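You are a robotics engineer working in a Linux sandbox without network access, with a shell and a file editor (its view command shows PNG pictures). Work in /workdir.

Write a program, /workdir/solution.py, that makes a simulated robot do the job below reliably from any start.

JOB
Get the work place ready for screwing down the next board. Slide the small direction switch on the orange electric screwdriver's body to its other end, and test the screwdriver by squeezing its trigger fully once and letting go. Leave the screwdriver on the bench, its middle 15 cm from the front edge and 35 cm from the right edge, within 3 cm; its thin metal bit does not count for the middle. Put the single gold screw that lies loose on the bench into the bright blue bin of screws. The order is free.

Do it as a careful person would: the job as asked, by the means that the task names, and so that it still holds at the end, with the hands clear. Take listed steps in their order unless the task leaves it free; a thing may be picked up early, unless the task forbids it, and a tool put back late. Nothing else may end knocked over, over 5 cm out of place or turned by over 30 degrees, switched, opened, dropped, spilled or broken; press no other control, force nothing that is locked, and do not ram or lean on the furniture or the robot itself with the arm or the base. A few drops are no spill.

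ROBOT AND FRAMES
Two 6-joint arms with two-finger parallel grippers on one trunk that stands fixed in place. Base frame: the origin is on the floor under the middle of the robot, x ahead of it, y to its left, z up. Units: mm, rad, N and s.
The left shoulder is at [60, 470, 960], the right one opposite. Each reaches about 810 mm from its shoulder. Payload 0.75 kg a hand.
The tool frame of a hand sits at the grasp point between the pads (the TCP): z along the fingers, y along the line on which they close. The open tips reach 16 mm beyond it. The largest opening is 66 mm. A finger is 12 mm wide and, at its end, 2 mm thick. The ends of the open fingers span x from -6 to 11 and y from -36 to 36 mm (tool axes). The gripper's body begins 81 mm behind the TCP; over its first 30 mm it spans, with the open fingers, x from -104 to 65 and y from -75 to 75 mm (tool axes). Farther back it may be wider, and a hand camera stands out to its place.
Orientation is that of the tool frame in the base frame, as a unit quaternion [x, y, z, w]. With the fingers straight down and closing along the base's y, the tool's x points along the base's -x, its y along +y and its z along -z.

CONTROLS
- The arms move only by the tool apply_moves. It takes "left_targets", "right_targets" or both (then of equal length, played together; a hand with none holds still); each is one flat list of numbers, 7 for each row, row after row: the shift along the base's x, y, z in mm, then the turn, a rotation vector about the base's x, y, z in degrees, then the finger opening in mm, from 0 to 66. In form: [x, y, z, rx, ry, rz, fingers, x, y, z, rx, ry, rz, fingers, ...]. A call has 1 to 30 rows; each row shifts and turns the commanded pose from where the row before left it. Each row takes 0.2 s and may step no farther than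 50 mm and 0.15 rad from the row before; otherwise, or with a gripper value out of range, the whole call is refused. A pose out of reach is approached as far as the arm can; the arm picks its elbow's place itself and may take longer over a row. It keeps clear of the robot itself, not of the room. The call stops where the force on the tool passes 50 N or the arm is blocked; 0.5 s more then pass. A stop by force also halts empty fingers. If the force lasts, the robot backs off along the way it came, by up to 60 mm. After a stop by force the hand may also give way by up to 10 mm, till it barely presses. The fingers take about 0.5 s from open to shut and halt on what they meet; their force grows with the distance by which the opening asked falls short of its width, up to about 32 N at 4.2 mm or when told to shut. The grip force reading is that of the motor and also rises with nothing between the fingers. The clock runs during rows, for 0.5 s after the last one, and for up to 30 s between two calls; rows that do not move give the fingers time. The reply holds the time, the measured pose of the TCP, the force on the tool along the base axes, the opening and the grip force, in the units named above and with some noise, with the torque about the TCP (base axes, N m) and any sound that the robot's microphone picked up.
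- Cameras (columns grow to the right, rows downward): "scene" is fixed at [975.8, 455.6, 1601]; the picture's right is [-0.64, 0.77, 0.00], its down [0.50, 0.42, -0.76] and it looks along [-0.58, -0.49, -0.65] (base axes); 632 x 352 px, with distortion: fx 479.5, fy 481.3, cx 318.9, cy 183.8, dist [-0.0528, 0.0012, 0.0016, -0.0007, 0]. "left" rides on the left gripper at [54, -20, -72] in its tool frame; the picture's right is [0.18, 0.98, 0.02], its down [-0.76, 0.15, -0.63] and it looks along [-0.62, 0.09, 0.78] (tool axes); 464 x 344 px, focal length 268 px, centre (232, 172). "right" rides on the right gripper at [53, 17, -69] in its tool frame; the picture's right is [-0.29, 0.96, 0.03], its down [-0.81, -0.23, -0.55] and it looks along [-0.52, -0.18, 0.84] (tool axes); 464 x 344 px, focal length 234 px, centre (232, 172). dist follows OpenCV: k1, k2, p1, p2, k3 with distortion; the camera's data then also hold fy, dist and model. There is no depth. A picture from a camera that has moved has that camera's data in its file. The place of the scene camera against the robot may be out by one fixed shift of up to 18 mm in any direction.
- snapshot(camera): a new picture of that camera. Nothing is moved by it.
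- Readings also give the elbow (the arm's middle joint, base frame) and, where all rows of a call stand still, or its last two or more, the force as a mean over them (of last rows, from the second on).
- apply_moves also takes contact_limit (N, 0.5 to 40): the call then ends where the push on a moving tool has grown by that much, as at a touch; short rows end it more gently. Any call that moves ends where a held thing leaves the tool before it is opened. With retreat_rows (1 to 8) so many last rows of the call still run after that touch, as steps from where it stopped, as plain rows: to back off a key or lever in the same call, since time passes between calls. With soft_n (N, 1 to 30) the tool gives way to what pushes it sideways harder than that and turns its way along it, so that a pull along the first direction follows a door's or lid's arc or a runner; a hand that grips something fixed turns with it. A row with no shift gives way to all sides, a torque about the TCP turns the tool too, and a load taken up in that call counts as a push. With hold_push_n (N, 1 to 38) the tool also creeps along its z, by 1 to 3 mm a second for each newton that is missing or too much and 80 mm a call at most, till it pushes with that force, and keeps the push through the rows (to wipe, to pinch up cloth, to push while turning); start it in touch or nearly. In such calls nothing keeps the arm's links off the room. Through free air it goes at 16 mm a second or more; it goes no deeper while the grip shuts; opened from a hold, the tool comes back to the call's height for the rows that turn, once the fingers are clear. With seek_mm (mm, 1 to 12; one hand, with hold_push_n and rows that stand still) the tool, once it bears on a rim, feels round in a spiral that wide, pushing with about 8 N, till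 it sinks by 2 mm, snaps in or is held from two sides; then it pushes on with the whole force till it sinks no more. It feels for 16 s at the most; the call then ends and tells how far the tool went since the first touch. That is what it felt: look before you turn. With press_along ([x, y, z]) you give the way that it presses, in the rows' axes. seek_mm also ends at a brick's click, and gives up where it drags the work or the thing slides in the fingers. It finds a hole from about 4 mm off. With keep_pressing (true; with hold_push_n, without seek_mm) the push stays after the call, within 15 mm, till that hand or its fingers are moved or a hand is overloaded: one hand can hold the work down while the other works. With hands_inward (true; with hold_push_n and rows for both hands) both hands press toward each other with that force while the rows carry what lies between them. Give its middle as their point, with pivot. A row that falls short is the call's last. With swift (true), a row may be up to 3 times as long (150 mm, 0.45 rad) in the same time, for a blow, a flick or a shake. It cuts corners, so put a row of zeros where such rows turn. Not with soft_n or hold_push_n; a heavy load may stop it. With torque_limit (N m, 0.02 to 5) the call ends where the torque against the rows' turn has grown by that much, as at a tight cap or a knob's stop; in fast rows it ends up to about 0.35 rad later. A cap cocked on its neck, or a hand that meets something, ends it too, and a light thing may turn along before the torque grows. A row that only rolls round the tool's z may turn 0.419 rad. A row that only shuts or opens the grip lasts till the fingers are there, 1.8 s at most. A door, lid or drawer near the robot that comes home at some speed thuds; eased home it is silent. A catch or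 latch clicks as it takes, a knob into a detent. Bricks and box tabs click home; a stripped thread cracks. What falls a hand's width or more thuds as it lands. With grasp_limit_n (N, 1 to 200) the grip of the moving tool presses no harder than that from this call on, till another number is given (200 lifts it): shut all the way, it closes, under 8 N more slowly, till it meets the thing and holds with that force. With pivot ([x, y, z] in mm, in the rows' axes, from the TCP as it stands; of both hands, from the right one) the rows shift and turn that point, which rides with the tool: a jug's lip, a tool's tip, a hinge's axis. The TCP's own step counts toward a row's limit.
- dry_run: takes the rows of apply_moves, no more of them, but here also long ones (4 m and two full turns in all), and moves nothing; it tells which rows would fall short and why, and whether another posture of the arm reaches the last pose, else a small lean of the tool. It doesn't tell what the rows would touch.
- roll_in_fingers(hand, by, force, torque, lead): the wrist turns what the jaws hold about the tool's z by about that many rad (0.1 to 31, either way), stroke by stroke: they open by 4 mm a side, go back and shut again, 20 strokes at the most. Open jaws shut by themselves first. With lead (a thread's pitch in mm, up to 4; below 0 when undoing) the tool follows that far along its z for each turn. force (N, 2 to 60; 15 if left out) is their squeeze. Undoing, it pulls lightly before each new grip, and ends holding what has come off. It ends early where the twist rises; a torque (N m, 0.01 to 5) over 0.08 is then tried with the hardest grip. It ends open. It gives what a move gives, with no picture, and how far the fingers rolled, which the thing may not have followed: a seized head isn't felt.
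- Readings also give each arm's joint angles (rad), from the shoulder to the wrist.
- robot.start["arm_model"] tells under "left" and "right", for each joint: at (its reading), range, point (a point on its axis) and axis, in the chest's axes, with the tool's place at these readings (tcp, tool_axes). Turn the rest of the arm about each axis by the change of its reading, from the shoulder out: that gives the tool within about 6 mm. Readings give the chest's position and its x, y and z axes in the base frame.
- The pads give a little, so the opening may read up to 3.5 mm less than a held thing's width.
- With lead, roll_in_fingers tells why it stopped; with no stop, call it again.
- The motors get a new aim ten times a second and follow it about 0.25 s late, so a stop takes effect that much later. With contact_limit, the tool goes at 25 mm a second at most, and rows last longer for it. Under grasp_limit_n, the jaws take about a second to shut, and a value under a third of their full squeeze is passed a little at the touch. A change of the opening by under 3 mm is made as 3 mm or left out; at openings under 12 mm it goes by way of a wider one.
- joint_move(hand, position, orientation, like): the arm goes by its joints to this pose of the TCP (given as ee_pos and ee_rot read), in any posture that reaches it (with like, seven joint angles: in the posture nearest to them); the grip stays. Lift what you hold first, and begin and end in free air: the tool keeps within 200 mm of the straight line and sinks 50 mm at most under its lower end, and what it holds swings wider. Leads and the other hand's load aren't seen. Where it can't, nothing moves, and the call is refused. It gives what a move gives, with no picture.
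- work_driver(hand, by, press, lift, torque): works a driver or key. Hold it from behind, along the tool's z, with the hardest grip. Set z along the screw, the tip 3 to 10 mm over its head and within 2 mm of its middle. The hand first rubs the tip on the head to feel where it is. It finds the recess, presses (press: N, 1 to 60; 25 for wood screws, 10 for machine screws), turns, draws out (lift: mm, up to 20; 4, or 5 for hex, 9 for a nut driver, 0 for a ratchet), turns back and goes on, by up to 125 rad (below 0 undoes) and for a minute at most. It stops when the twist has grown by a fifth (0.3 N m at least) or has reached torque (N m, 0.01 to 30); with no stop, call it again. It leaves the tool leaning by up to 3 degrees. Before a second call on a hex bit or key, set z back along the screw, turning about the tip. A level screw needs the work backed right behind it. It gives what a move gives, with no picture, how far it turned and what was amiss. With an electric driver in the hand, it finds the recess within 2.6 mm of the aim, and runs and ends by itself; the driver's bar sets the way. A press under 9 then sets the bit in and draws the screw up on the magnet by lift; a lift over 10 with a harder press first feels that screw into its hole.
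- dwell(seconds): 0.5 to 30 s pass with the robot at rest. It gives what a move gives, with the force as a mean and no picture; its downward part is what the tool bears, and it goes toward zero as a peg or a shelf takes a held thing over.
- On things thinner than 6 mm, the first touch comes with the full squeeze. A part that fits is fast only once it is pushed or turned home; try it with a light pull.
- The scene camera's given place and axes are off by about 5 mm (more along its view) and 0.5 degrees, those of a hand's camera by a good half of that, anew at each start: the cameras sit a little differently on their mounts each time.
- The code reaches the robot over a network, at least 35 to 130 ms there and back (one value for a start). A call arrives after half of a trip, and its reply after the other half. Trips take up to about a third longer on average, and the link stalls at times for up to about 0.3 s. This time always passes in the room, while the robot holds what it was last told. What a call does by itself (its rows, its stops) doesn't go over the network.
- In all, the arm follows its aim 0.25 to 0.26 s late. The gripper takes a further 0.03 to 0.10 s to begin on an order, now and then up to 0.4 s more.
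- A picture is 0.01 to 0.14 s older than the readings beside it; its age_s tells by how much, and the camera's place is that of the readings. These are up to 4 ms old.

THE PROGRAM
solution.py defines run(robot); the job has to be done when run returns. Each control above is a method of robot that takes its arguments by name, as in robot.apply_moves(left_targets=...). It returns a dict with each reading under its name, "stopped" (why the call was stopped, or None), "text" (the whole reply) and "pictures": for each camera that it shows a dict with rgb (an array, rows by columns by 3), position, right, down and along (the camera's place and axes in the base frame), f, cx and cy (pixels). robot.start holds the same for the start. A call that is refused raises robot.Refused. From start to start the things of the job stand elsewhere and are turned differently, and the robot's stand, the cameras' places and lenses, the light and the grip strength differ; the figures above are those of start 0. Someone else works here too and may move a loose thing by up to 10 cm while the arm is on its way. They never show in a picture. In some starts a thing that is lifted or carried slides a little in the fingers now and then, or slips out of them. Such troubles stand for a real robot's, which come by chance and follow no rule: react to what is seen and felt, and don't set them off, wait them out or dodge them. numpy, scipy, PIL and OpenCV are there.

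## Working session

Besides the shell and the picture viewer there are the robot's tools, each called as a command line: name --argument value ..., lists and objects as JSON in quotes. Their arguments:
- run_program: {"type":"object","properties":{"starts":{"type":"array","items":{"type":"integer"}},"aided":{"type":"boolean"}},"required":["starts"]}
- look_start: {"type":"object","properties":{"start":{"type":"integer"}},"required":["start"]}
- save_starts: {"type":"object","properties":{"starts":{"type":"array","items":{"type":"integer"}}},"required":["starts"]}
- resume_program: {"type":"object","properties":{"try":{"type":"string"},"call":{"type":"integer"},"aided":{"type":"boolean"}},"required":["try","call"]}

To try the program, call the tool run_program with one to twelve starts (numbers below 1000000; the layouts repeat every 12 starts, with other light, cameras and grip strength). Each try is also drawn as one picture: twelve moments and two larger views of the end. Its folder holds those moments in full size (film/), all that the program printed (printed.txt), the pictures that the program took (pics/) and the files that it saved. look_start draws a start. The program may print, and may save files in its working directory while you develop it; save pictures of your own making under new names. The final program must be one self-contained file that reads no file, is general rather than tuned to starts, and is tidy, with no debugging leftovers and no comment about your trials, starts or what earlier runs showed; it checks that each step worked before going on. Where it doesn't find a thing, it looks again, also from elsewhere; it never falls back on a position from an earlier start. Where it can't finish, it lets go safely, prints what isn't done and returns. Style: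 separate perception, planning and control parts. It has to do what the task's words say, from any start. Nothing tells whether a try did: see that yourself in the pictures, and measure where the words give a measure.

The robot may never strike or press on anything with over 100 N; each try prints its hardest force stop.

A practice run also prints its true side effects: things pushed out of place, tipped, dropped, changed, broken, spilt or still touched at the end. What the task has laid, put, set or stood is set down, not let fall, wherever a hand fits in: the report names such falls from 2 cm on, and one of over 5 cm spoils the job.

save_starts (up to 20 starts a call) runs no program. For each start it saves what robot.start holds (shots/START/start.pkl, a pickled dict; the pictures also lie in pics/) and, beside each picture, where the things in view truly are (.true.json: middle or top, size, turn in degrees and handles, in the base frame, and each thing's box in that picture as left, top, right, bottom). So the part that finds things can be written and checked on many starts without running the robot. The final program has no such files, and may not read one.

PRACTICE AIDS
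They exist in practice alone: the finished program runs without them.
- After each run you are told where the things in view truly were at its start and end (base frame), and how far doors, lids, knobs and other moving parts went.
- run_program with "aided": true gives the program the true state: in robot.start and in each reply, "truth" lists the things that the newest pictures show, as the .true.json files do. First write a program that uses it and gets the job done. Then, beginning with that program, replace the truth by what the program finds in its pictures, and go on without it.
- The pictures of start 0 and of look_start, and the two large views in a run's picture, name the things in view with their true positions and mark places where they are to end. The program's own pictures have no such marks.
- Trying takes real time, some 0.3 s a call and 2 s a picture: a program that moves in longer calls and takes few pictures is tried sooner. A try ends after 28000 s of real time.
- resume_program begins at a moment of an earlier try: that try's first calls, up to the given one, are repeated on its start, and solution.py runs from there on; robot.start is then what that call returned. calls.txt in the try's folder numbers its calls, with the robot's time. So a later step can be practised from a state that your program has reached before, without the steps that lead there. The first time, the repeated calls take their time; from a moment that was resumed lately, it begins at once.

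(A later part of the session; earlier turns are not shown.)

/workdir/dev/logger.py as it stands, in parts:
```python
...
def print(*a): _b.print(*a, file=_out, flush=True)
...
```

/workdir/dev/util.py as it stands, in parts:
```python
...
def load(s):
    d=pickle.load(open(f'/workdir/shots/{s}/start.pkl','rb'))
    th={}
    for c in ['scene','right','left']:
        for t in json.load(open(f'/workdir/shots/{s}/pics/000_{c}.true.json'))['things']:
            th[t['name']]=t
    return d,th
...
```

run_program --starts '[40,41,42,43,44,45]' --aided true

```text
start 40: the program ran to its end; ended at 238 s after 189 calls; force stops 0; side effects: none; picture: runs/013_start40/film.png
truly, at the start (base frame, mm): screwdriver trigger middle [536.0, -203.0, 795.0], turned to -0.0 degrees (shut 0.0, open 6.0); electric screwdriver middle [515.0, -250.0, 795.0], turned -89.0 degrees; teal mat top [497.0, -230.0, 773.0], turned -89.0 degrees; thin stray screw middle [404.0, 140.0, 775.0], turned -89.0 degrees; bright blue parts bin middle [429.0, 285.0, 796.0], turned -59.0 degrees; screwdriver bit middle [509.0, -108.0, 795.0], turned to 0.0 degrees (shut 0.0, open 360.0); torque ring middle [510.0, -149.0, 795.0], turned to -0.0 degrees (shut -60.0, open 60.0)
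truly, at the end (base frame, mm): direction switch middle [496.0, -223.0, 819.0], slid to 9.0 (shut 0.0, open 9.0); screwdriver trigger middle [518.0, -169.0, 795.0], turned to -0.0 degrees (shut 0.0, open 6.0); electric screwdriver middle [499.0, -218.0, 795.0], turned -86.0 degrees; teal mat top [497.0, -230.0, 773.0], turned -89.0 degrees; thin stray screw middle [426.0, 289.0, 792.0], turned -42.0 degrees; bright blue parts bin middle [429.0, 285.0, 796.0], turned -59.0 degrees; torque ring middle [489.0, -117.0, 795.0], turned to 0.0 degrees (shut -60.0, open 60.0); screwdriver bit middle [487.0, -76.0, 795.0], turned to -15108.9 degrees (shut 0.0, open 360.0)
truly, parts that move: screwdriver trigger turns from 0 (shut) to 6 (open) degrees: -0 at the start, -0 to 6 on the way, -0 at the end; screwdriver bit turns from 0 (shut) to 360 (open) degrees: 0 at the start, -15108.9 to 0 on the way, -15108.9 at the end; torque ring turns from -60 (shut) to 60 (open) degrees: -0 at the start, -0 to -0 on the way, 0 at the end; direction switch slides from 0 (shut) to 9 (open) mm: 0 at the start, 0 to 9 on the way, 9 at the end; air screwdriver bit turns from 0 (shut) to 360 (open) degrees: 0 at the start, 0 to 0 on the way, 0 at the end

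start 41: the program ran to its end; ended at 232 s after 181 calls; force stops 0; side effects: none; picture: runs/013_start41/film.png
truly, at the start (base frame, mm): direction switch middle [470.0, -319.0, 819.0], slid to 0.0 (shut 0.0, open 9.0); screwdriver trigger middle [492.0, -274.0, 795.0], turned to -0.0 degrees (shut 0.0, open 6.0); electric screwdriver middle [474.0, -323.0, 795.0], turned -85.0 degrees; teal mat top [421.0, -266.0, 773.0], turned -85.0 degrees; thin stray screw middle [302.0, 96.0, 775.0], turned -85.0 degrees; bright blue parts bin middle [297.0, 316.0, 796.0], turned 40.0 degrees; torque ring middle [462.0, -222.0, 795.0], turned to 0.0 degrees (shut -60.0, open 60.0); screwdriver bit middle [458.0, -181.0, 795.0], turned to -0.0 degrees (shut 0.0, open 360.0)
truly, at the end (base frame, mm): direction switch middle [421.0, -259.0, 819.0], slid to 9.0 (shut 0.0, open 9.0); screwdriver trigger middle [441.0, -204.0, 795.0], turned to -0.0 degrees (shut 0.0, open 6.0); electric screwdriver middle [424.0, -253.0, 795.0], turned -84.0 degrees; teal mat top [421.0, -266.0, 773.0], turned -85.0 degrees; bright blue parts bin middle [297.0, 316.0, 796.0], turned 40.0 degrees; torque ring middle [410.0, -153.0, 795.0], turned to 0.0 degrees (shut -60.0, open 60.0); power board middle [665.0, 356.0, 813.0], turned -82.0 degrees; screwdriver bit middle [405.0, -112.0, 795.0], turned to -12792.8 degrees (shut 0.0, open 360.0); aluminium chassis plate middle [687.0, 335.0, 821.0], turned -82.0 degrees
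truly, parts that move: direction switch slides from 0 (shut) to 9 (open) mm: 0 at the start, 0 to 9 on the way, 9 at the end; screwdriver trigger turns from 0 (shut) to 6 (open) degrees: -0 at the start, -0 to 6 on the way, -0 at the end; torque ring turns from -60 (shut) to 60 (open) degrees: 0 at the start, 0 to 0 on the way, 0 at the end; screwdriver bit turns from 0 (shut) to 360 (open) degrees: -0 at the start, -12792.8 to -0 on the way, -12792.8 at the end; air screwdriver bit turns from 0 (shut) to 360 (open) degrees: 0 at the start, 0 to 0 on the way, 0 at the end

start 42: the program ran to its end; ended at 243 s after 186 calls; force stops 0; side effects: none; picture: runs/013_start42/film.png
truly, at the start (base frame, mm): direction switch middle [428.0, -127.0, 828.0], slid to 0.0 (shut 0.0, open 9.0); screwdriver trigger middle [453.0, -83.0, 803.0], turned to -0.0 degrees (shut 0.0, open 6.0); electric screwdriver middle [432.0, -131.0, 803.0], turned -89.0 degrees; teal mat top [405.0, -196.0, 781.0], turned -89.0 degrees; thin stray screw middle [311.0, 173.0, 784.0], turned -89.0 degrees; bright blue parts bin middle [386.0, 379.0, 804.0], turned -91.0 degrees; torque ring middle [426.0, -30.0, 803.0], turned to -0.0 degrees (shut -60.0, open 60.0); screwdriver bit middle [425.0, 12.0, 803.0], turned to -0.0 degrees (shut 0.0, open 360.0)
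truly, at the end (base frame, mm): direction switch middle [400.0, -190.0, 828.0], slid to 9.0 (shut 0.0, open 9.0); screwdriver trigger middle [421.0, -136.0, 803.0], turned to -0.0 degrees (shut 0.0, open 6.0); electric screwdriver middle [403.0, -185.0, 803.0], turned -86.0 degrees; teal mat top [405.0, -196.0, 781.0], turned -89.0 degrees; thin stray screw middle [383.0, 381.0, 804.0], turned -103.0 degrees; bright blue parts bin middle [386.0, 379.0, 804.0], turned -91.0 degrees; torque ring middle [392.0, -84.0, 803.0], turned to -0.0 degrees (shut -60.0, open 60.0); power board middle [691.0, 408.0, 821.0], turned -86.0 degrees; screwdriver bit middle [389.0, -43.0, 803.0], turned to -13324.1 degrees (shut 0.0, open 360.0); aluminium chassis plate middle [712.0, 385.0, 829.0], turned -86.0 degrees
truly, parts that move: direction switch slides from 0 (shut) to 9 (open) mm: 0 at the start, 0 to 9 on the way, 9 at the end; screwdriver trigger turns from 0 (shut) to 6 (open) degrees: -0 at the start, -0 to 6 on the way, -0 at the end; torque ring turns from -60 (shut) to 60 (open) degrees: -0 at the start, -0 to -0 on the way, -0 at the end; screwdriver bit turns from 0 (shut) to 360 (open) degrees: -0 at the start, -13324.1 to -0 on the way, -13324.1 at the end; air screwdriver bit turns from 0 (shut) to 360 (open) degrees: 0 at the start, 0 to 0 on the way, 0 at the end

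start 43: the program ran to its end; ended at 227 s after 185 calls; force stops 0; side effects: none; picture: runs/013_start43/film.png
truly, at the start (base frame, mm): direction switch middle [429.0, -135.0, 828.0], slid to 0.0 (shut 0.0, open 9.0); screwdriver trigger middle [452.0, -91.0, 804.0], turned to -0.0 degrees (shut 0.0, open 6.0); electric screwdriver middle [432.0, -139.0, 804.0], turned -87.0 degrees; teal mat top [387.0, -236.0, 782.0], turned -87.0 degrees; thin stray screw middle [282.0, 131.0, 784.0], turned -87.0 degrees; bright blue parts bin middle [309.0, 215.0, 805.0], turned -142.0 degrees; torque ring middle [424.0, -39.0, 804.0], turned to -0.0 degrees (shut -60.0, open 60.0); screwdriver bit middle [422.0, 3.0, 804.0], turned to -0.0 degrees (shut 0.0, open 360.0)
truly, at the end (base frame, mm): direction switch middle [386.0, -230.0, 828.0], slid to 9.0 (shut 0.0, open 9.0); screwdriver trigger middle [407.0, -177.0, 804.0], turned to -0.0 degrees (shut 0.0, open 6.0); electric screwdriver middle [388.0, -225.0, 804.0], turned -86.0 degrees; thin stray screw middle [306.0, 213.0, 802.0], turned -131.0 degrees; bright blue parts bin middle [309.0, 215.0, 805.0], turned -142.0 degrees; torque ring middle [379.0, -124.0, 804.0], turned to -0.0 degrees (shut -60.0, open 60.0); power board middle [654.0, 377.0, 821.0], turned -84.0 degrees; screwdriver bit middle [376.0, -83.0, 804.0], turned to -11788.4 degrees (shut 0.0, open 360.0); screwdriver cord middle [692.0, -444.0, 787.0]; aluminium chassis plate middle [676.0, 355.0, 829.0], turned -84.0 degrees
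truly, parts that move: direction switch slides from 0 (shut) to 9 (open) mm: 0 at the start, 0 to 9 on the way, 9 at the end; screwdriver trigger turns from 0 (shut) to 6 (open) degrees: -0 at the start, -0 to 6 on the way, -0 at the end; torque ring turns from -60 (shut) to 60 (open) degrees: -0 at the start, -0 to -0 on the way, -0 at the end; screwdriver bit turns from 0 (shut) to 360 (open) degrees: -0 at the start, -11788.4 to -0 on the way, -11788.4 at the end; air screwdriver bit turns from 0 (shut) to 360 (open) degrees: 0 at the start, 0 to 0 on the way, 0 at the end

start 44: the program ran to its end; ended at 228 s after 179 calls; force stops 0; side effects: none; picture: runs/013_start44/film.png
truly, at the start (base frame, mm): direction switch middle [443.0, -149.0, 819.0], slid to 0.0 (shut 0.0, open 9.0); screwdriver trigger middle [467.0, -105.0, 795.0], turned to -0.0 degrees (shut 0.0, open 6.0); electric screwdriver middle [446.0, -153.0, 795.0], turned -88.0 degrees; teal mat top [400.0, -262.0, 773.0], turned -88.0 degrees; thin stray screw middle [301.0, 106.0, 775.0], turned -88.0 degrees; bright blue parts bin middle [299.0, 211.0, 796.0], turned -104.0 degrees; screwdriver bit middle [438.0, -10.0, 795.0], turned to -0.0 degrees (shut 0.0, open 360.0); torque ring middle [440.0, -52.0, 795.0], turned to -0.0 degrees (shut -60.0, open 60.0)
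truly, at the end (base frame, mm): direction switch middle [396.0, -255.0, 819.0], slid to 9.0 (shut 0.0, open 9.0); screwdriver trigger middle [418.0, -202.0, 795.0], turned to -0.0 degrees (shut 0.0, open 6.0); electric screwdriver middle [399.0, -250.0, 795.0], turned -87.0 degrees; teal mat top [400.0, -262.0, 773.0], turned -88.0 degrees; thin stray screw middle [300.0, 205.0, 795.0], turned 22.0 degrees; bright blue parts bin middle [299.0, 211.0, 796.0], turned -104.0 degrees; torque ring middle [390.0, -149.0, 795.0], turned to -0.0 degrees (shut -60.0, open 60.0); screwdriver bit middle [387.0, -108.0, 795.0], turned to -13407.1 degrees (shut 0.0, open 360.0); power board middle [678.0, 346.0, 812.0], turned -85.0 degrees; screwdriver cord middle [698.0, -489.0, 778.0]; aluminium chassis plate middle [698.0, 323.0, 820.0], turned -85.0 degrees
truly, parts that move: direction switch slides from 0 (shut) to 9 (open) mm: 0 at the start, 0 to 9 on the way, 9 at the end; screwdriver trigger turns from 0 (shut) to 6 (open) degrees: -0 at the start, -0 to 6 on the way, -0 at the end; screwdriver bit turns from 0 (shut) to 360 (open) degrees: -0 at the start, -13407.1 to -0 on the way, -13407.1 at the end; torque ring turns from -60 (shut) to 60 (open) degrees: -0 at the start, -0 to -0 on the way, -0 at the end; air screwdriver bit turns from 0 (shut) to 360 (open) degrees: 0 at the start, 0 to 0 on the way, 0 at the end

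start 45: the program ran to its end; ended at 267 s after 189 calls; force stops 0; side effects: none; picture: runs/013_start45/film.png
truly, at the start (base frame, mm): direction switch middle [440.0, -389.0, 817.0], slid to 0.0 (shut 0.0, open 9.0); screwdriver trigger middle [466.0, -347.0, 792.0], turned to -0.0 degrees (shut 0.0, open 6.0); electric screwdriver middle [443.0, -394.0, 792.0], turned -91.0 degrees; teal mat top [393.0, -307.0, 770.0], turned -91.0 degrees; bright blue parts bin middle [456.0, 68.0, 793.0], turned -33.0 degrees; torque ring middle [442.0, -292.0, 792.0], turned to 0.0 degrees (shut -60.0, open 60.0); screwdriver bit middle [443.0, -251.0, 792.0], turned to -0.0 degrees (shut 0.0, open 360.0); dark blue parts bin middle [664.0, 665.0, 790.0], turned -93.0 degrees; power board middle [705.0, 284.0, 810.0], turned -88.0 degrees
truly, at the end (base frame, mm): direction switch middle [394.0, -301.0, 817.0], slid to 9.0 (shut 0.0, open 9.0); screwdriver trigger middle [419.0, -248.0, 792.0], turned to -0.0 degrees (shut 0.0, open 6.0); electric screwdriver middle [397.0, -296.0, 792.0], turned -89.0 degrees; teal mat top [393.0, -307.0, 770.0], turned -91.0 degrees; thin stray screw middle [455.0, 67.0, 793.0], turned 92.0 degrees; bright blue parts bin middle [456.0, 68.0, 793.0], turned -33.0 degrees; torque ring middle [393.0, -195.0, 792.0], turned to -0.0 degrees (shut -60.0, open 60.0); screwdriver bit middle [392.0, -153.0, 792.0], turned to -15357.9 degrees (shut 0.0, open 360.0)
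truly, parts that move: direction switch slides from 0 (shut) to 9 (open) mm: 0 at the start, 0 to 9 on the way, 9 at the end; screwdriver trigger turns from 0 (shut) to 6 (open) degrees: -0 at the start, -0 to 6 on the way, -0 at the end; torque ring turns from -60 (shut) to 60 (open) degrees: 0 at the start, 0 to 0 on the way, -0 at the end; screwdriver bit turns from 0 (shut) to 360 (open) degrees: -0 at the start, -15357.9 to -0 on the way, -15357.9 at the end; air screwdriver bit turns from 0 (shut) to 360 (open) degrees: 0 at the start, 0 to 0 on the way, 0 at the end; air screwdriver lever turns from 0 (shut) to 6 (open) degrees: -0 at the start, -0 to -0 on the way, -0 at the end
```

```bash
cd /workdir && python3 dev/ev.py 013
```

```text
013_start40 calls 190 Fmax 30 drv +2,+2 dz +2,-4 screw [-3, 4, 19] trig 40.0 clicks 2 DONE
013_start41 calls 182 Fmax 27 drv +4,+3 dz -1,-0 screw [-2, 1, 20] trig 39.5 clicks 2 DONE
013_start42 calls 187 Fmax 29 drv -2,+1 dz -1,+4 screw [-3, 2, 23] trig 39.4 clicks 2 DONE
013_start43 calls 186 Fmax 31 drv +2,+1 dz -3,-3 screw [-3, -2, 20] trig 39.9 clicks 2 DONE
013_start44 calls 180 Fmax 26 drv -1,+2 dz +1,-1 screw [1, -6, 22] trig 39.4 clicks 2 DONE
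013_start45 calls 190 Fmax 32 drv +4,+1 dz +5,+2 screw [-1, -1, 23] trig 39.9 clicks 2 DONE
```

View /workdir/runs/013_start41/film.png

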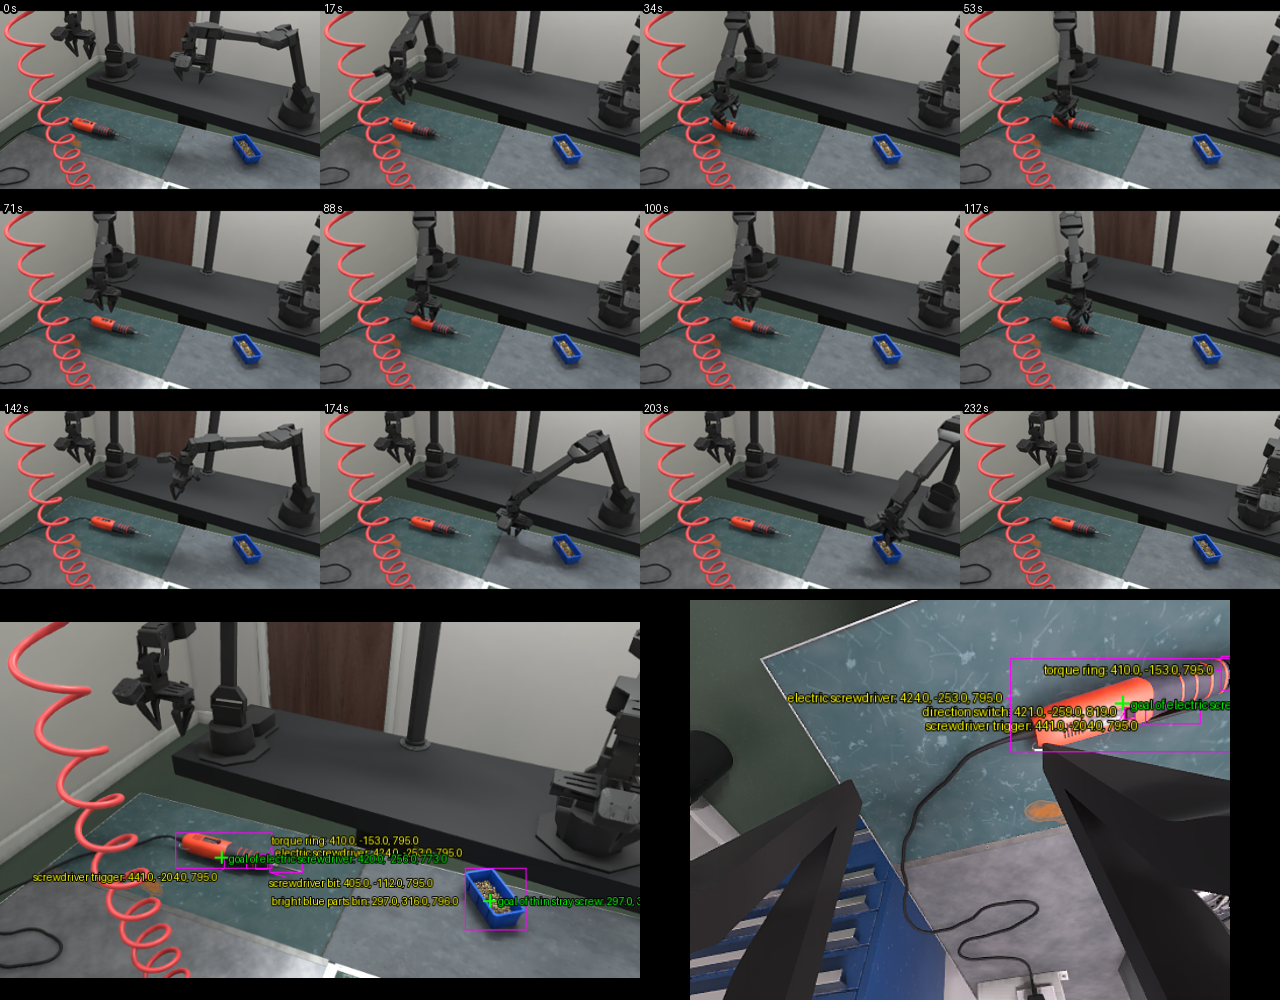

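run_program --starts '[46,47,48,49,50,51,52,53,54,55,56,57]' --aided true

```text
start 46: the program ran to its end; ended at 235 s after 188 calls; force stops 0; side effects: none; picture: runs/014_start46/film.png
truly, at the start (base frame, mm): direction switch middle [521.0, -293.0, 830.0], slid to 0.0 (shut 0.0, open 9.0); screwdriver trigger middle [542.0, -248.0, 805.0], turned to -0.0 degrees (shut 0.0, open 6.0); electric screwdriver middle [524.0, -297.0, 805.0], turned -85.0 degrees; teal mat top [481.0, -313.0, 784.0], turned -85.0 degrees; bright blue parts bin middle [406.0, 242.0, 806.0], turned -72.0 degrees; torque ring middle [512.0, -197.0, 805.0], turned to -0.0 degrees (shut -60.0, open 60.0); screwdriver bit middle [508.0, -155.0, 805.0], turned to -0.0 degrees (shut 0.0, open 360.0)
truly, at the end (base frame, mm): screwdriver trigger middle [498.0, -253.0, 805.0], turned to -0.0 degrees (shut 0.0, open 6.0); electric screwdriver middle [482.0, -302.0, 805.0], turned -83.0 degrees; thin stray screw middle [418.0, 240.0, 808.0], turned -86.0 degrees; bright blue parts bin middle [406.0, 242.0, 806.0], turned -72.0 degrees; torque ring middle [466.0, -203.0, 805.0], turned to -0.0 degrees (shut -60.0, open 60.0); screwdriver bit middle [461.0, -162.0, 805.0], turned to -12560.4 degrees (shut 0.0, open 360.0)
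truly, parts that move: direction switch slides from 0 (shut) to 9 (open) mm: 0 at the start, 0 to 9 on the way, 9 at the end; screwdriver trigger turns from 0 (shut) to 6 (open) degrees: -0 at the start, -0 to 6 on the way, -0 at the end; torque ring turns from -60 (shut) to 60 (open) degrees: -0 at the start, -0 to -0 on the way, -0 at the end; screwdriver bit turns from 0 (shut) to 360 (open) degrees: -0 at the start, -12560.4 to -0 on the way, -12560.4 at the end; air screwdriver bit turns from 0 (shut) to 360 (open) degrees: 0 at the start, 0 to 0 on the way, 0 at the end

start 47: the program ran to its end; ended at 225 s after 182 calls; force stops 0; side effects: none; picture: runs/014_start47/film.png
truly, at the start (base frame, mm): direction switch middle [460.0, -301.0, 826.0], slid to 0.0 (shut 0.0, open 9.0); screwdriver trigger middle [482.0, -257.0, 802.0], turned to -0.0 degrees (shut 0.0, open 6.0); electric screwdriver middle [463.0, -305.0, 802.0], turned -86.0 degrees; teal mat top [439.0, -205.0, 780.0], turned -86.0 degrees; thin stray screw middle [329.0, 160.0, 783.0], turned -86.0 degrees; bright blue parts bin middle [383.0, 318.0, 803.0], turned -92.0 degrees; torque ring middle [454.0, -204.0, 802.0], turned to 0.0 degrees (shut -60.0, open 60.0); screwdriver bit middle [451.0, -163.0, 802.0], turned to -0.0 degrees (shut 0.0, open 360.0)
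truly, at the end (base frame, mm): direction switch middle [437.0, -201.0, 826.0], slid to 9.0 (shut 0.0, open 9.0); screwdriver trigger middle [458.0, -147.0, 802.0], turned to -0.0 degrees (shut 0.0, open 6.0); electric screwdriver middle [440.0, -196.0, 802.0], turned -85.0 degrees; teal mat top [439.0, -205.0, 780.0], turned -86.0 degrees; thin stray screw middle [382.0, 319.0, 801.0], turned -95.0 degrees; bright blue parts bin middle [383.0, 318.0, 803.0], turned -92.0 degrees; torque ring middle [428.0, -96.0, 802.0], turned to -0.0 degrees (shut -60.0, open 60.0); power board middle [699.0, 410.0, 820.0], turned -83.0 degrees; screwdriver bit middle [425.0, -55.0, 802.0], turned to -10269.3 degrees (shut 0.0, open 360.0); aluminium chassis plate middle [721.0, 388.0, 828.0], turned -83.0 degrees
truly, parts that move: direction switch slides from 0 (shut) to 9 (open) mm: 0 at the start, 0 to 9 on the way, 9 at the end; screwdriver trigger turns from 0 (shut) to 6 (open) degrees: -0 at the start, -0 to 6 on the way, -0 at the end; torque ring turns from -60 (shut) to 60 (open) degrees: 0 at the start, 0 to 0 on the way, -0 at the end; screwdriver bit turns from 0 (shut) to 360 (open) degrees: -0 at the start, -10269.3 to -0 on the way, -10269.3 at the end; air screwdriver bit turns from 0 (shut) to 360 (open) degrees: 0 at the start, 0 to 0 on the way, 0 at the end; air screwdriver lever turns from 0 (shut) to 6 (open) degrees: -0 at the start, -0 to -0 on the way, -0 at the end

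start 48: the program ran to its end; ended at 244 s after 189 calls; force stops 0; side effects: none; picture: runs/014_start48/film.png
truly, at the start (base frame, mm): screwdriver trigger middle [585.0, -261.0, 804.0], turned to -0.0 degrees (shut 0.0, open 6.0); electric screwdriver middle [560.0, -306.0, 804.0], turned -93.0 degrees; teal mat top [542.0, -291.0, 782.0], turned -94.0 degrees; bright blue parts bin middle [474.0, 282.0, 805.0], turned -55.0 degrees; torque ring middle [563.0, -205.0, 804.0], turned to -0.0 degrees (shut -60.0, open 60.0); screwdriver bit middle [566.0, -164.0, 804.0], turned to -0.0 degrees (shut 0.0, open 360.0)
truly, at the end (base frame, mm): screwdriver trigger middle [570.0, -235.0, 804.0], turned to -0.0 degrees (shut 0.0, open 6.0); electric screwdriver middle [545.0, -280.0, 804.0], turned -93.0 degrees; teal mat top [542.0, -291.0, 782.0], turned -94.0 degrees; thin stray screw middle [478.0, 277.0, 802.0], turned -41.0 degrees; bright blue parts bin middle [474.0, 282.0, 805.0], turned -55.0 degrees; torque ring middle [547.0, -179.0, 804.0], turned to 0.0 degrees (shut -60.0, open 60.0); screwdriver bit middle [550.0, -138.0, 804.0], turned to -11340.1 degrees (shut 0.0, open 360.0)
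truly, parts that move: screwdriver trigger turns from 0 (shut) to 6 (open) degrees: -0 at the start, -0 to 6 on the way, -0 at the end; torque ring turns from -60 (shut) to 60 (open) degrees: -0 at the start, -0 to -0 on the way, 0 at the end; screwdriver bit turns from 0 (shut) to 360 (open) degrees: -0 at the start, -11340.1 to -0 on the way, -11340.1 at the end; direction switch slides from 0 (shut) to 9 (open) mm: 0 at the start, 0 to 9 on the way, 9 at the end; air screwdriver bit turns from 0 (shut) to 360 (open) degrees: 0 at the start, 0 to 0 on the way, 0 at the end

start 49: the program ran to its end; ended at 242 s after 192 calls; force stops 0; side effects: none; picture: runs/014_start49/film.png
truly, at the start (base frame, mm): direction switch middle [368.0, -399.0, 824.0], slid to 0.0 (shut 0.0, open 9.0); screwdriver trigger middle [396.0, -357.0, 800.0], turned to -0.0 degrees (shut 0.0, open 6.0); electric screwdriver middle [371.0, -403.0, 800.0], turned -94.0 degrees; teal mat top [358.0, -318.0, 778.0], turned -94.0 degrees; bright blue parts bin middle [440.0, 155.0, 801.0], turned 127.0 degrees; torque ring middle [374.0, -302.0, 800.0], turned to -0.0 degrees (shut -60.0, open 60.0); screwdriver bit middle [377.0, -261.0, 800.0], turned to -0.0 degrees (shut 0.0, open 360.0)
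truly, at the end (base frame, mm): direction switch middle [354.0, -313.0, 824.0], slid to 9.0 (shut 0.0, open 9.0); screwdriver trigger middle [381.0, -262.0, 800.0], turned to -0.0 degrees (shut 0.0, open 6.0); electric screwdriver middle [358.0, -308.0, 800.0], turned -92.0 degrees; teal mat top [358.0, -318.0, 778.0], turned -94.0 degrees; bright blue parts bin middle [440.0, 155.0, 801.0], turned 127.0 degrees; torque ring middle [359.0, -207.0, 800.0], turned to -0.0 degrees (shut -60.0, open 60.0); screwdriver bit middle [360.0, -165.0, 800.0], turned to -13415.4 degrees (shut 0.0, open 360.0); screwdriver cord middle [640.0, -570.0, 784.0]; power board middle [694.0, 260.0, 818.0], turned -91.0 degrees
truly, parts that move: direction switch slides from 0 (shut) to 9 (open) mm: 0 at the start, 0 to 9 on the way, 9 at the end; screwdriver trigger turns from 0 (shut) to 6 (open) degrees: -0 at the start, -0 to 6 on the way, -0 at the end; torque ring turns from -60 (shut) to 60 (open) degrees: -0 at the start, -0 to -0 on the way, -0 at the end; screwdriver bit turns from 0 (shut) to 360 (open) degrees: -0 at the start, -13415.4 to -0 on the way, -13415.4 at the end; air screwdriver bit turns from 0 (shut) to 360 (open) degrees: 0 at the start, 0 to 0 on the way, 0 at the end; air screwdriver lever turns from 0 (shut) to 6 (open) degrees: -0 at the start, -0 to -0 on the way, -0 at the end

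start 50: the program ran to its end; ended at 241 s after 186 calls; force stops 0; side effects: none; picture: runs/014_start50/film.png
truly, at the start (base frame, mm): direction switch middle [500.0, -311.0, 829.0], slid to 0.0 (shut 0.0, open 9.0); screwdriver trigger middle [528.0, -270.0, 805.0], turned to -0.0 degrees (shut 0.0, open 6.0); electric screwdriver middle [502.0, -316.0, 805.0], turned -94.0 degrees; teal mat top [487.0, -248.0, 783.0], turned -94.0 degrees; bright blue parts bin middle [538.0, 333.0, 806.0], turned -75.0 degrees; torque ring middle [506.0, -215.0, 805.0], turned to 0.0 degrees (shut -60.0, open 60.0); screwdriver bit middle [509.0, -173.0, 805.0], turned to -0.0 degrees (shut 0.0, open 360.0)
truly, at the end (base frame, mm): direction switch middle [487.0, -242.0, 829.0], slid to 9.0 (shut 0.0, open 9.0); screwdriver trigger middle [515.0, -191.0, 805.0], turned to -0.0 degrees (shut 0.0, open 6.0); electric screwdriver middle [490.0, -237.0, 805.0], turned -93.0 degrees; teal mat top [487.0, -248.0, 783.0], turned -94.0 degrees; bright blue parts bin middle [538.0, 333.0, 806.0], turned -75.0 degrees; torque ring middle [492.0, -136.0, 805.0], turned to 0.0 degrees (shut -60.0, open 60.0); screwdriver bit middle [495.0, -94.0, 805.0], turned to -11547.7 degrees (shut 0.0, open 360.0)
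truly, parts that move: direction switch slides from 0 (shut) to 9 (open) mm: 0 at the start, 0 to 9 on the way, 9 at the end; screwdriver trigger turns from 0 (shut) to 6 (open) degrees: -0 at the start, -0 to 6 on the way, -0 at the end; torque ring turns from -60 (shut) to 60 (open) degrees: 0 at the start, 0 to 0 on the way, 0 at the end; screwdriver bit turns from 0 (shut) to 360 (open) degrees: -0 at the start, -11547.7 to -0 on the way, -11547.7 at the end; air screwdriver bit turns from 0 (shut) to 360 (open) degrees: 0 at the start, 0 to 0 on the way, 0 at the end

start 51: the program ran to its end; ended at 250 s after 197 calls; force stops 0; side effects: none; picture: runs/014_start51/film.png
truly, at the start (base frame, mm): screwdriver trigger middle [607.0, -270.0, 796.0], turned to -0.0 degrees (shut 0.0, open 6.0); electric screwdriver middle [589.0, -318.0, 796.0], turned -86.0 degrees; teal mat top [547.0, -245.0, 774.0], turned -86.0 degrees; bright blue parts bin middle [590.0, 284.0, 797.0], turned 74.0 degrees; screwdriver bit middle [575.0, -176.0, 796.0], turned to -0.0 degrees (shut 0.0, open 360.0)
truly, at the end (base frame, mm): screwdriver trigger middle [564.0, -185.0, 796.0], turned to -0.0 degrees (shut 0.0, open 6.0); electric screwdriver middle [547.0, -234.0, 796.0], turned -84.0 degrees; thin stray screw middle [587.0, 284.0, 795.0], turned -122.0 degrees; bright blue parts bin middle [590.0, 284.0, 797.0], turned 74.0 degrees; torque ring middle [534.0, -134.0, 796.0], turned to 0.0 degrees (shut -60.0, open 60.0); screwdriver bit middle [530.0, -93.0, 796.0], turned to -11763.5 degrees (shut 0.0, open 360.0)
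truly, parts that move: screwdriver trigger turns from 0 (shut) to 6 (open) degrees: -0 at the start, -0 to 6 on the way, -0 at the end; screwdriver bit turns from 0 (shut) to 360 (open) degrees: -0 at the start, -11763.5 to -0 on the way, -11763.5 at the end; torque ring turns from -60 (shut) to 60 (open) degrees: -0 at the start, -0 to -0 on the way, 0 at the end; direction switch slides from 0 (shut) to 9 (open) mm: 0 at the start, 0 to 9 on the way, 9 at the end; air screwdriver bit turns from 0 (shut) to 360 (open) degrees: 0 at the start, 0 to 0 on the way, 0 at the end; air screwdriver lever turns from 0 (shut) to 6 (open) degrees: -0 at the start, -0 to -0 on the way, -0 at the end

start 52: the program ran to its end; ended at 224 s after 182 calls; force stops 0; side effects: none; picture: runs/014_start52/film.png
truly, at the start (base frame, mm): direction switch middle [512.0, -247.0, 819.0], slid to 0.0 (shut 0.0, open 9.0); screwdriver trigger middle [536.0, -203.0, 795.0], turned to -0.0 degrees (shut 0.0, open 6.0); electric screwdriver middle [515.0, -250.0, 795.0], turned -89.0 degrees; teal mat top [497.0, -230.0, 773.0], turned -89.0 degrees; thin stray screw middle [404.0, 140.0, 775.0], turned -89.0 degrees; bright blue parts bin middle [429.0, 285.0, 796.0], turned -59.0 degrees; torque ring middle [510.0, -149.0, 795.0], turned to -0.0 degrees (shut -60.0, open 60.0); screwdriver bit middle [509.0, -108.0, 795.0], turned to 0.0 degrees (shut 0.0, open 360.0)
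truly, at the end (base frame, mm): direction switch middle [492.0, -224.0, 819.0], slid to 9.0 (shut 0.0, open 9.0); screwdriver trigger middle [515.0, -171.0, 795.0], turned to -0.0 degrees (shut 0.0, open 6.0); electric screwdriver middle [495.0, -219.0, 795.0], turned -87.0 degrees; teal mat top [497.0, -230.0, 773.0], turned -89.0 degrees; thin stray screw middle [426.0, 283.0, 794.0], turned -65.0 degrees; bright blue parts bin middle [429.0, 285.0, 796.0], turned -59.0 degrees; torque ring middle [487.0, -118.0, 795.0], turned to 0.0 degrees (shut -60.0, open 60.0); screwdriver bit middle [486.0, -77.0, 795.0], turned to -11896.3 degrees (shut 0.0, open 360.0)
truly, parts that move: direction switch slides from 0 (shut) to 9 (open) mm: 0 at the start, 0 to 9 on the way, 9 at the end; screwdriver trigger turns from 0 (shut) to 6 (open) degrees: -0 at the start, -0 to 6 on the way, -0 at the end; torque ring turns from -60 (shut) to 60 (open) degrees: -0 at the start, -0 to -0 on the way, 0 at the end; screwdriver bit turns from 0 (shut) to 360 (open) degrees: 0 at the start, -11896.3 to 0 on the way, -11896.3 at the end; air screwdriver bit turns from 0 (shut) to 360 (open) degrees: 0 at the start, 0 to 0 on the way, 0 at the end

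start 53: the program ran to its end; ended at 241 s after 187 calls; force stops 0; side effects: none; picture: runs/014_start53/film.png
truly, at the start (base frame, mm): direction switch middle [470.0, -319.0, 819.0], slid to 0.0 (shut 0.0, open 9.0); screwdriver trigger middle [492.0, -274.0, 795.0], turned to -0.0 degrees (shut 0.0, open 6.0); electric screwdriver middle [474.0, -323.0, 795.0], turned -85.0 degrees; teal mat top [421.0, -266.0, 773.0], turned -85.0 degrees; bright blue parts bin middle [297.0, 316.0, 796.0], turned 40.0 degrees; screwdriver bit middle [458.0, -181.0, 795.0], turned to -0.0 degrees (shut 0.0, open 360.0); torque ring middle [462.0, -222.0, 795.0], turned to 0.0 degrees (shut -60.0, open 60.0)
truly, at the end (base frame, mm): direction switch middle [417.0, -259.0, 819.0], slid to 9.0 (shut 0.0, open 9.0); screwdriver trigger middle [436.0, -205.0, 795.0], turned to -0.0 degrees (shut 0.0, open 6.0); electric screwdriver middle [419.0, -254.0, 795.0], turned -83.0 degrees; teal mat top [421.0, -266.0, 773.0], turned -85.0 degrees; thin stray screw middle [294.0, 312.0, 792.0], turned -87.0 degrees; bright blue parts bin middle [297.0, 316.0, 796.0], turned 40.0 degrees; torque ring middle [404.0, -154.0, 795.0], turned to 0.0 degrees (shut -60.0, open 60.0); power board middle [665.0, 356.0, 813.0], turned -82.0 degrees; screwdriver bit middle [399.0, -113.0, 795.0], turned to -11506.2 degrees (shut 0.0, open 360.0); aluminium chassis plate middle [687.0, 335.0, 821.0], turned -82.0 degrees
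truly, parts that move: direction switch slides from 0 (shut) to 9 (open) mm: 0 at the start, 0 to 9 on the way, 9 at the end; screwdriver trigger turns from 0 (shut) to 6 (open) degrees: -0 at the start, -0 to 6 on the way, -0 at the end; screwdriver bit turns from 0 (shut) to 360 (open) degrees: -0 at the start, -11506.2 to -0 on the way, -11506.2 at the end; torque ring turns from -60 (shut) to 60 (open) degrees: 0 at the start, 0 to 0 on the way, 0 at the end; air screwdriver bit turns from 0 (shut) to 360 (open) degrees: 0 at the start, 0 to 0 on the way, 0 at the end; air screwdriver lever turns from 0 (shut) to 6 (open) degrees: -0 at the start, -0 to -0 on the way, -0 at the end

start 54: the program ran to its end; ended at 236 s after 183 calls; force stops 0; side effects: none; picture: runs/014_start54/film.png
truly, at the start (base frame, mm): direction switch middle [428.0, -127.0, 828.0], slid to 0.0 (shut 0.0, open 9.0); screwdriver trigger middle [453.0, -83.0, 803.0], turned to -0.0 degrees (shut 0.0, open 6.0); electric screwdriver middle [432.0, -131.0, 803.0], turned -89.0 degrees; teal mat top [405.0, -196.0, 781.0], turned -89.0 degrees; thin stray screw middle [311.0, 173.0, 784.0], turned -89.0 degrees; bright blue parts bin middle [386.0, 379.0, 804.0], turned -91.0 degrees; torque ring middle [426.0, -30.0, 803.0], turned to -0.0 degrees (shut -60.0, open 60.0); screwdriver bit middle [425.0, 12.0, 803.0], turned to -0.0 degrees (shut 0.0, open 360.0)
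truly, at the end (base frame, mm): direction switch middle [397.0, -195.0, 828.0], slid to 9.0 (shut 0.0, open 9.0); screwdriver trigger middle [418.0, -141.0, 803.0], turned to -0.0 degrees (shut 0.0, open 6.0); electric screwdriver middle [399.0, -190.0, 803.0], turned -86.0 degrees; teal mat top [405.0, -196.0, 781.0], turned -89.0 degrees; thin stray screw middle [386.0, 380.0, 803.0], turned -60.0 degrees; bright blue parts bin middle [386.0, 379.0, 804.0], turned -91.0 degrees; torque ring middle [389.0, -89.0, 803.0], turned to -0.0 degrees (shut -60.0, open 60.0); power board middle [691.0, 408.0, 821.0], turned -86.0 degrees; screwdriver bit middle [386.0, -48.0, 803.0], turned to -11755.2 degrees (shut 0.0, open 360.0); aluminium chassis plate middle [712.0, 385.0, 829.0], turned -86.0 degrees
truly, parts that move: direction switch slides from 0 (shut) to 9 (open) mm: 0 at the start, 0 to 9 on the way, 9 at the end; screwdriver trigger turns from 0 (shut) to 6 (open) degrees: -0 at the start, -0 to 6 on the way, -0 at the end; torque ring turns from -60 (shut) to 60 (open) degrees: -0 at the start, -0 to -0 on the way, -0 at the end; screwdriver bit turns from 0 (shut) to 360 (open) degrees: -0 at the start, -11755.2 to -0 on the way, -11755.2 at the end; air screwdriver bit turns from 0 (shut) to 360 (open) degrees: 0 at the start, 0 to 0 on the way, 0 at the end; air screwdriver lever turns from 0 (shut) to 6 (open) degrees: -0 at the start, -0 to -0 on the way, -0 at the end

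start 55: the program ran to its end; ended at 224 s after 180 calls; force stops 0; side effects: none; picture: runs/014_start55/film.png
truly, at the start (base frame, mm): direction switch middle [429.0, -135.0, 828.0], slid to 0.0 (shut 0.0, open 9.0); screwdriver trigger middle [452.0, -91.0, 804.0], turned to -0.0 degrees (shut 0.0, open 6.0); electric screwdriver middle [432.0, -139.0, 804.0], turned -87.0 degrees; teal mat top [387.0, -236.0, 782.0], turned -87.0 degrees; thin stray screw middle [282.0, 131.0, 784.0], turned -87.0 degrees; bright blue parts bin middle [309.0, 215.0, 805.0], turned -142.0 degrees; screwdriver bit middle [422.0, 3.0, 804.0], turned to -0.0 degrees (shut 0.0, open 360.0); torque ring middle [424.0, -39.0, 804.0], turned to -0.0 degrees (shut -60.0, open 60.0)
truly, at the end (base frame, mm): direction switch middle [383.0, -230.0, 828.0], slid to 9.0 (shut 0.0, open 9.0); screwdriver trigger middle [404.0, -176.0, 804.0], turned to -0.0 degrees (shut 0.0, open 6.0); electric screwdriver middle [386.0, -224.0, 804.0], turned -85.0 degrees; teal mat top [387.0, -236.0, 782.0], turned -87.0 degrees; thin stray screw middle [322.0, 205.0, 802.0], turned 29.0 degrees; bright blue parts bin middle [309.0, 215.0, 805.0], turned -142.0 degrees; torque ring middle [374.0, -124.0, 804.0], turned to 0.0 degrees (shut -60.0, open 60.0); power board middle [654.0, 377.0, 821.0], turned -84.0 degrees; screwdriver cord middle [693.0, -444.0, 787.0]; screwdriver bit middle [371.0, -83.0, 804.0], turned to -11356.7 degrees (shut 0.0, open 360.0); aluminium chassis plate middle [676.0, 355.0, 829.0], turned -84.0 degrees
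truly, parts that move: direction switch slides from 0 (shut) to 9 (open) mm: 0 at the start, 0 to 9 on the way, 9 at the end; screwdriver trigger turns from 0 (shut) to 6 (open) degrees: -0 at the start, -0 to 6 on the way, -0 at the end; screwdriver bit turns from 0 (shut) to 360 (open) degrees: -0 at the start, -11356.7 to -0 on the way, -11356.7 at the end; torque ring turns from -60 (shut) to 60 (open) degrees: -0 at the start, -0 to -0 on the way, 0 at the end; air screwdriver bit turns from 0 (shut) to 360 (open) degrees: 0 at the start, 0 to 0 on the way, 0 at the end

start 56: the program ran to its end; ended at 227 s after 174 calls; force stops 0; side effects: none; picture: runs/014_start56/film.png
truly, at the start (base frame, mm): direction switch middle [443.0, -149.0, 819.0], slid to 0.0 (shut 0.0, open 9.0); screwdriver trigger middle [467.0, -105.0, 795.0], turned to -0.0 degrees (shut 0.0, open 6.0); electric screwdriver middle [446.0, -153.0, 795.0], turned -88.0 degrees; teal mat top [400.0, -262.0, 773.0], turned -88.0 degrees; thin stray screw middle [301.0, 106.0, 775.0], turned -88.0 degrees; bright blue parts bin middle [299.0, 211.0, 796.0], turned -104.0 degrees; torque ring middle [440.0, -52.0, 795.0], turned to -0.0 degrees (shut -60.0, open 60.0); screwdriver bit middle [438.0, -10.0, 795.0], turned to -0.0 degrees (shut 0.0, open 360.0)
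truly, at the end (base frame, mm): direction switch middle [396.0, -258.0, 819.0], slid to 9.0 (shut 0.0, open 9.0); screwdriver trigger middle [418.0, -205.0, 795.0], turned to -0.0 degrees (shut 0.0, open 6.0); electric screwdriver middle [399.0, -253.0, 795.0], turned -86.0 degrees; teal mat top [400.0, -262.0, 773.0], turned -88.0 degrees; thin stray screw middle [289.0, 217.0, 795.0], turned -139.0 degrees; bright blue parts bin middle [299.0, 211.0, 796.0], turned -104.0 degrees; torque ring middle [389.0, -152.0, 795.0], turned to -0.0 degrees (shut -60.0, open 60.0); screwdriver bit middle [387.0, -111.0, 795.0], turned to -13207.9 degrees (shut 0.0, open 360.0); power board middle [678.0, 346.0, 812.0], turned -85.0 degrees; screwdriver cord middle [698.0, -489.0, 778.0]; aluminium chassis plate middle [698.0, 323.0, 820.0], turned -85.0 degrees
truly, parts that move: direction switch slides from 0 (shut) to 9 (open) mm: 0 at the start, 0 to 9 on the way, 9 at the end; screwdriver trigger turns from 0 (shut) to 6 (open) degrees: -0 at the start, -0 to 6 on the way, -0 at the end; torque ring turns from -60 (shut) to 60 (open) degrees: -0 at the start, -0 to -0 on the way, -0 at the end; screwdriver bit turns from 0 (shut) to 360 (open) degrees: -0 at the start, -13207.9 to -0 on the way, -13207.9 at the end; air screwdriver bit turns from 0 (shut) to 360 (open) degrees: 0 at the start, 0 to 0 on the way, 0 at the end

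start 57: the program ran to its end; ended at 238 s after 180 calls; force stops 0; side effects: none; picture: runs/014_start57/film.png
truly, at the start (base frame, mm): direction switch middle [440.0, -389.0, 817.0], slid to 0.0 (shut 0.0, open 9.0); screwdriver trigger middle [466.0, -347.0, 792.0], turned to -0.0 degrees (shut 0.0, open 6.0); electric screwdriver middle [443.0, -394.0, 792.0], turned -91.0 degrees; teal mat top [393.0, -307.0, 770.0], turned -91.0 degrees; bright blue parts bin middle [456.0, 68.0, 793.0], turned -33.0 degrees; torque ring middle [442.0, -292.0, 792.0], turned to 0.0 degrees (shut -60.0, open 60.0); screwdriver bit middle [443.0, -251.0, 792.0], turned to -0.0 degrees (shut 0.0, open 360.0)
truly, at the end (base frame, mm): direction switch middle [394.0, -300.0, 817.0], slid to 9.0 (shut 0.0, open 9.0); screwdriver trigger middle [420.0, -248.0, 792.0], turned to -0.0 degrees (shut 0.0, open 6.0); electric screwdriver middle [397.0, -295.0, 792.0], turned -90.0 degrees; teal mat top [393.0, -307.0, 770.0], turned -91.0 degrees; thin stray screw middle [452.0, 65.0, 792.0], turned 160.0 degrees; bright blue parts bin middle [456.0, 68.0, 793.0], turned -33.0 degrees; torque ring middle [395.0, -194.0, 792.0], turned to -0.0 degrees (shut -60.0, open 60.0); screwdriver bit middle [395.0, -153.0, 792.0], turned to -13515.7 degrees (shut 0.0, open 360.0)
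truly, parts that move: direction switch slides from 0 (shut) to 9 (open) mm: 0 at the start, 0 to 9 on the way, 9 at the end; screwdriver trigger turns from 0 (shut) to 6 (open) degrees: -0 at the start, -0 to 6 on the way, -0 at the end; torque ring turns from -60 (shut) to 60 (open) degrees: 0 at the start, 0 to 0 on the way, -0 at the end; screwdriver bit turns from 0 (shut) to 360 (open) degrees: -0 at the start, -13515.7 to -0 on the way, -13515.7 at the end; air screwdriver bit turns from 0 (shut) to 360 (open) degrees: 0 at the start, 0 to 0 on the way, 0 at the end; air screwdriver lever turns from 0 (shut) to 6 (open) degrees: -0 at the start, -0 to -0 on the way, -0 at the end
```

```bash
cd /workdir && python3 dev/ev.py 014; mkdir -p backup && cp -r src backup/src_014
```

```text
014_start46 calls 189 Fmax 32 drv +2,+1 dz +1,-5 screw [12, -2, 25] trig 39.2 clicks 2 DONE
014_start47 calls 183 Fmax 31 drv +2,-1 dz -0,+2 screw [-1, 1, 21] trig 39.2 clicks 2 DONE
014_start48 calls 190 Fmax 34 drv +2,+1 dz +1,-6 screw [4, -5, 20] trig 39.7 clicks 2 DONE
014_start49 calls 193 Fmax 28 drv -1,-0 dz -2,+0 screw [3, -3, 21] trig 39.6 clicks 2 DONE
014_start50 calls 187 Fmax 30 drv +2,+1 dz -3,+4 screw [3, -5, 22] trig 39.1 clicks 2 DONE
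014_start51 calls 198 Fmax 37 drv +1,+1 dz +1,-4 screw [-3, 1, 21] trig 38.8 clicks 2 DONE
014_start52 calls 183 Fmax 31 drv -2,+1 dz +0,-5 screw [-3, -2, 21] trig 39.8 clicks 2 DONE
014_start53 calls 188 Fmax 29 drv -1,+2 dz -1,+1 screw [-3, -4, 19] trig 39.1 clicks 2 DONE
014_start54 calls 184 Fmax 31 drv -6,-4 dz +1,+3 screw [0, 1, 22] trig 39.3 clicks 2 DONE
014_start55 calls 181 Fmax 31 drv -0,+2 dz +1,-4 screw [13, -10, 20] trig 39.4 clicks 2 DONE
014_start56 calls 175 Fmax 26 drv -1,-1 dz -0,-7 screw [-10, 6, 22] trig 39.5 clicks 2 DONE
014_start57 calls 181 Fmax 34 drv +4,+2 dz +1,-2 screw [-4, -3, 22] trig 39.9 clicks 2 DONE
```

```bash
cd /workdir && cat > dev/mv.py <<'E'
import pickle,glob,sys,numpy as np,os
for d in sorted(sum([glob.glob('/workdir/runs/'+a+'*') for a in sys.argv[1:]],[])):
    L=pickle.load(open(d+'/log.pkl','rb'));T={};P={};o=[]
    for i,l in enumerate(L):
        for h in ('left','right'):
            if h+'_ee_pos' in l[2]: P[h]=(np.array(l[2][h+'_ee_pos']),l[2][h+'_opening'])
        for t in l[2].get('truth',[]):
            n=t['name']
            if n not in('electric screwdriver','thin stray screw','bright blue parts bin'): continue
            h='right' if n[0]=='e' else 'left';c=np.array(t['centre']);rel=c-P[h][0]
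            if n in T:
                c0,r0,i0=T[n];m=np.linalg.norm(c-c0)
                if m>8 and np.linalg.norm(rel-r0)>7: o.append(f"{n[:5]} {i0}-{i} {(c-c0).astype(int).tolist()} d{np.linalg.norm(r0):.0f}->{np.linalg.norm(rel):.0f}")
            T[n]=c,rel,i
    print(os.path.basename(d),*o[:4],sep=' ; ')
E
python3 dev/mv.py 011 012 013 014
```

```text
011_start0 ; thin  164-165 [-3, 1, 9] d15->6
011_start2 ; thin  196-197 [-1, 1, -24] d15->39
011_start8
011_start9 ; thin  153-154 [71, -37, -108] d13->142
012_start1 ; elect 44-45 [-1, 7, -22] d7->26
012_start10 ; thin  164-165 [8, 3, 3] d14->12
012_start11
012_start2 ; thin  168-169 [-6, -6, 3] d15->15
012_start3
012_start5
012_start6
012_start7 ; thin  168-169 [-2, 5, 6] d16->10
013_start40
013_start41
013_start42
013_start43
013_start44
013_start45
014_start46 ; thin  175-176 [13, -1, 5] d15->12
014_start47
014_start48
014_start49
014_start50
014_start51
014_start52
014_start53
014_start54
014_start55 ; thin  167-168 [14, -10, 7] d16->19
014_start56 ; thin  161-162 [-8, 8, 8] d16->20
014_start57
```

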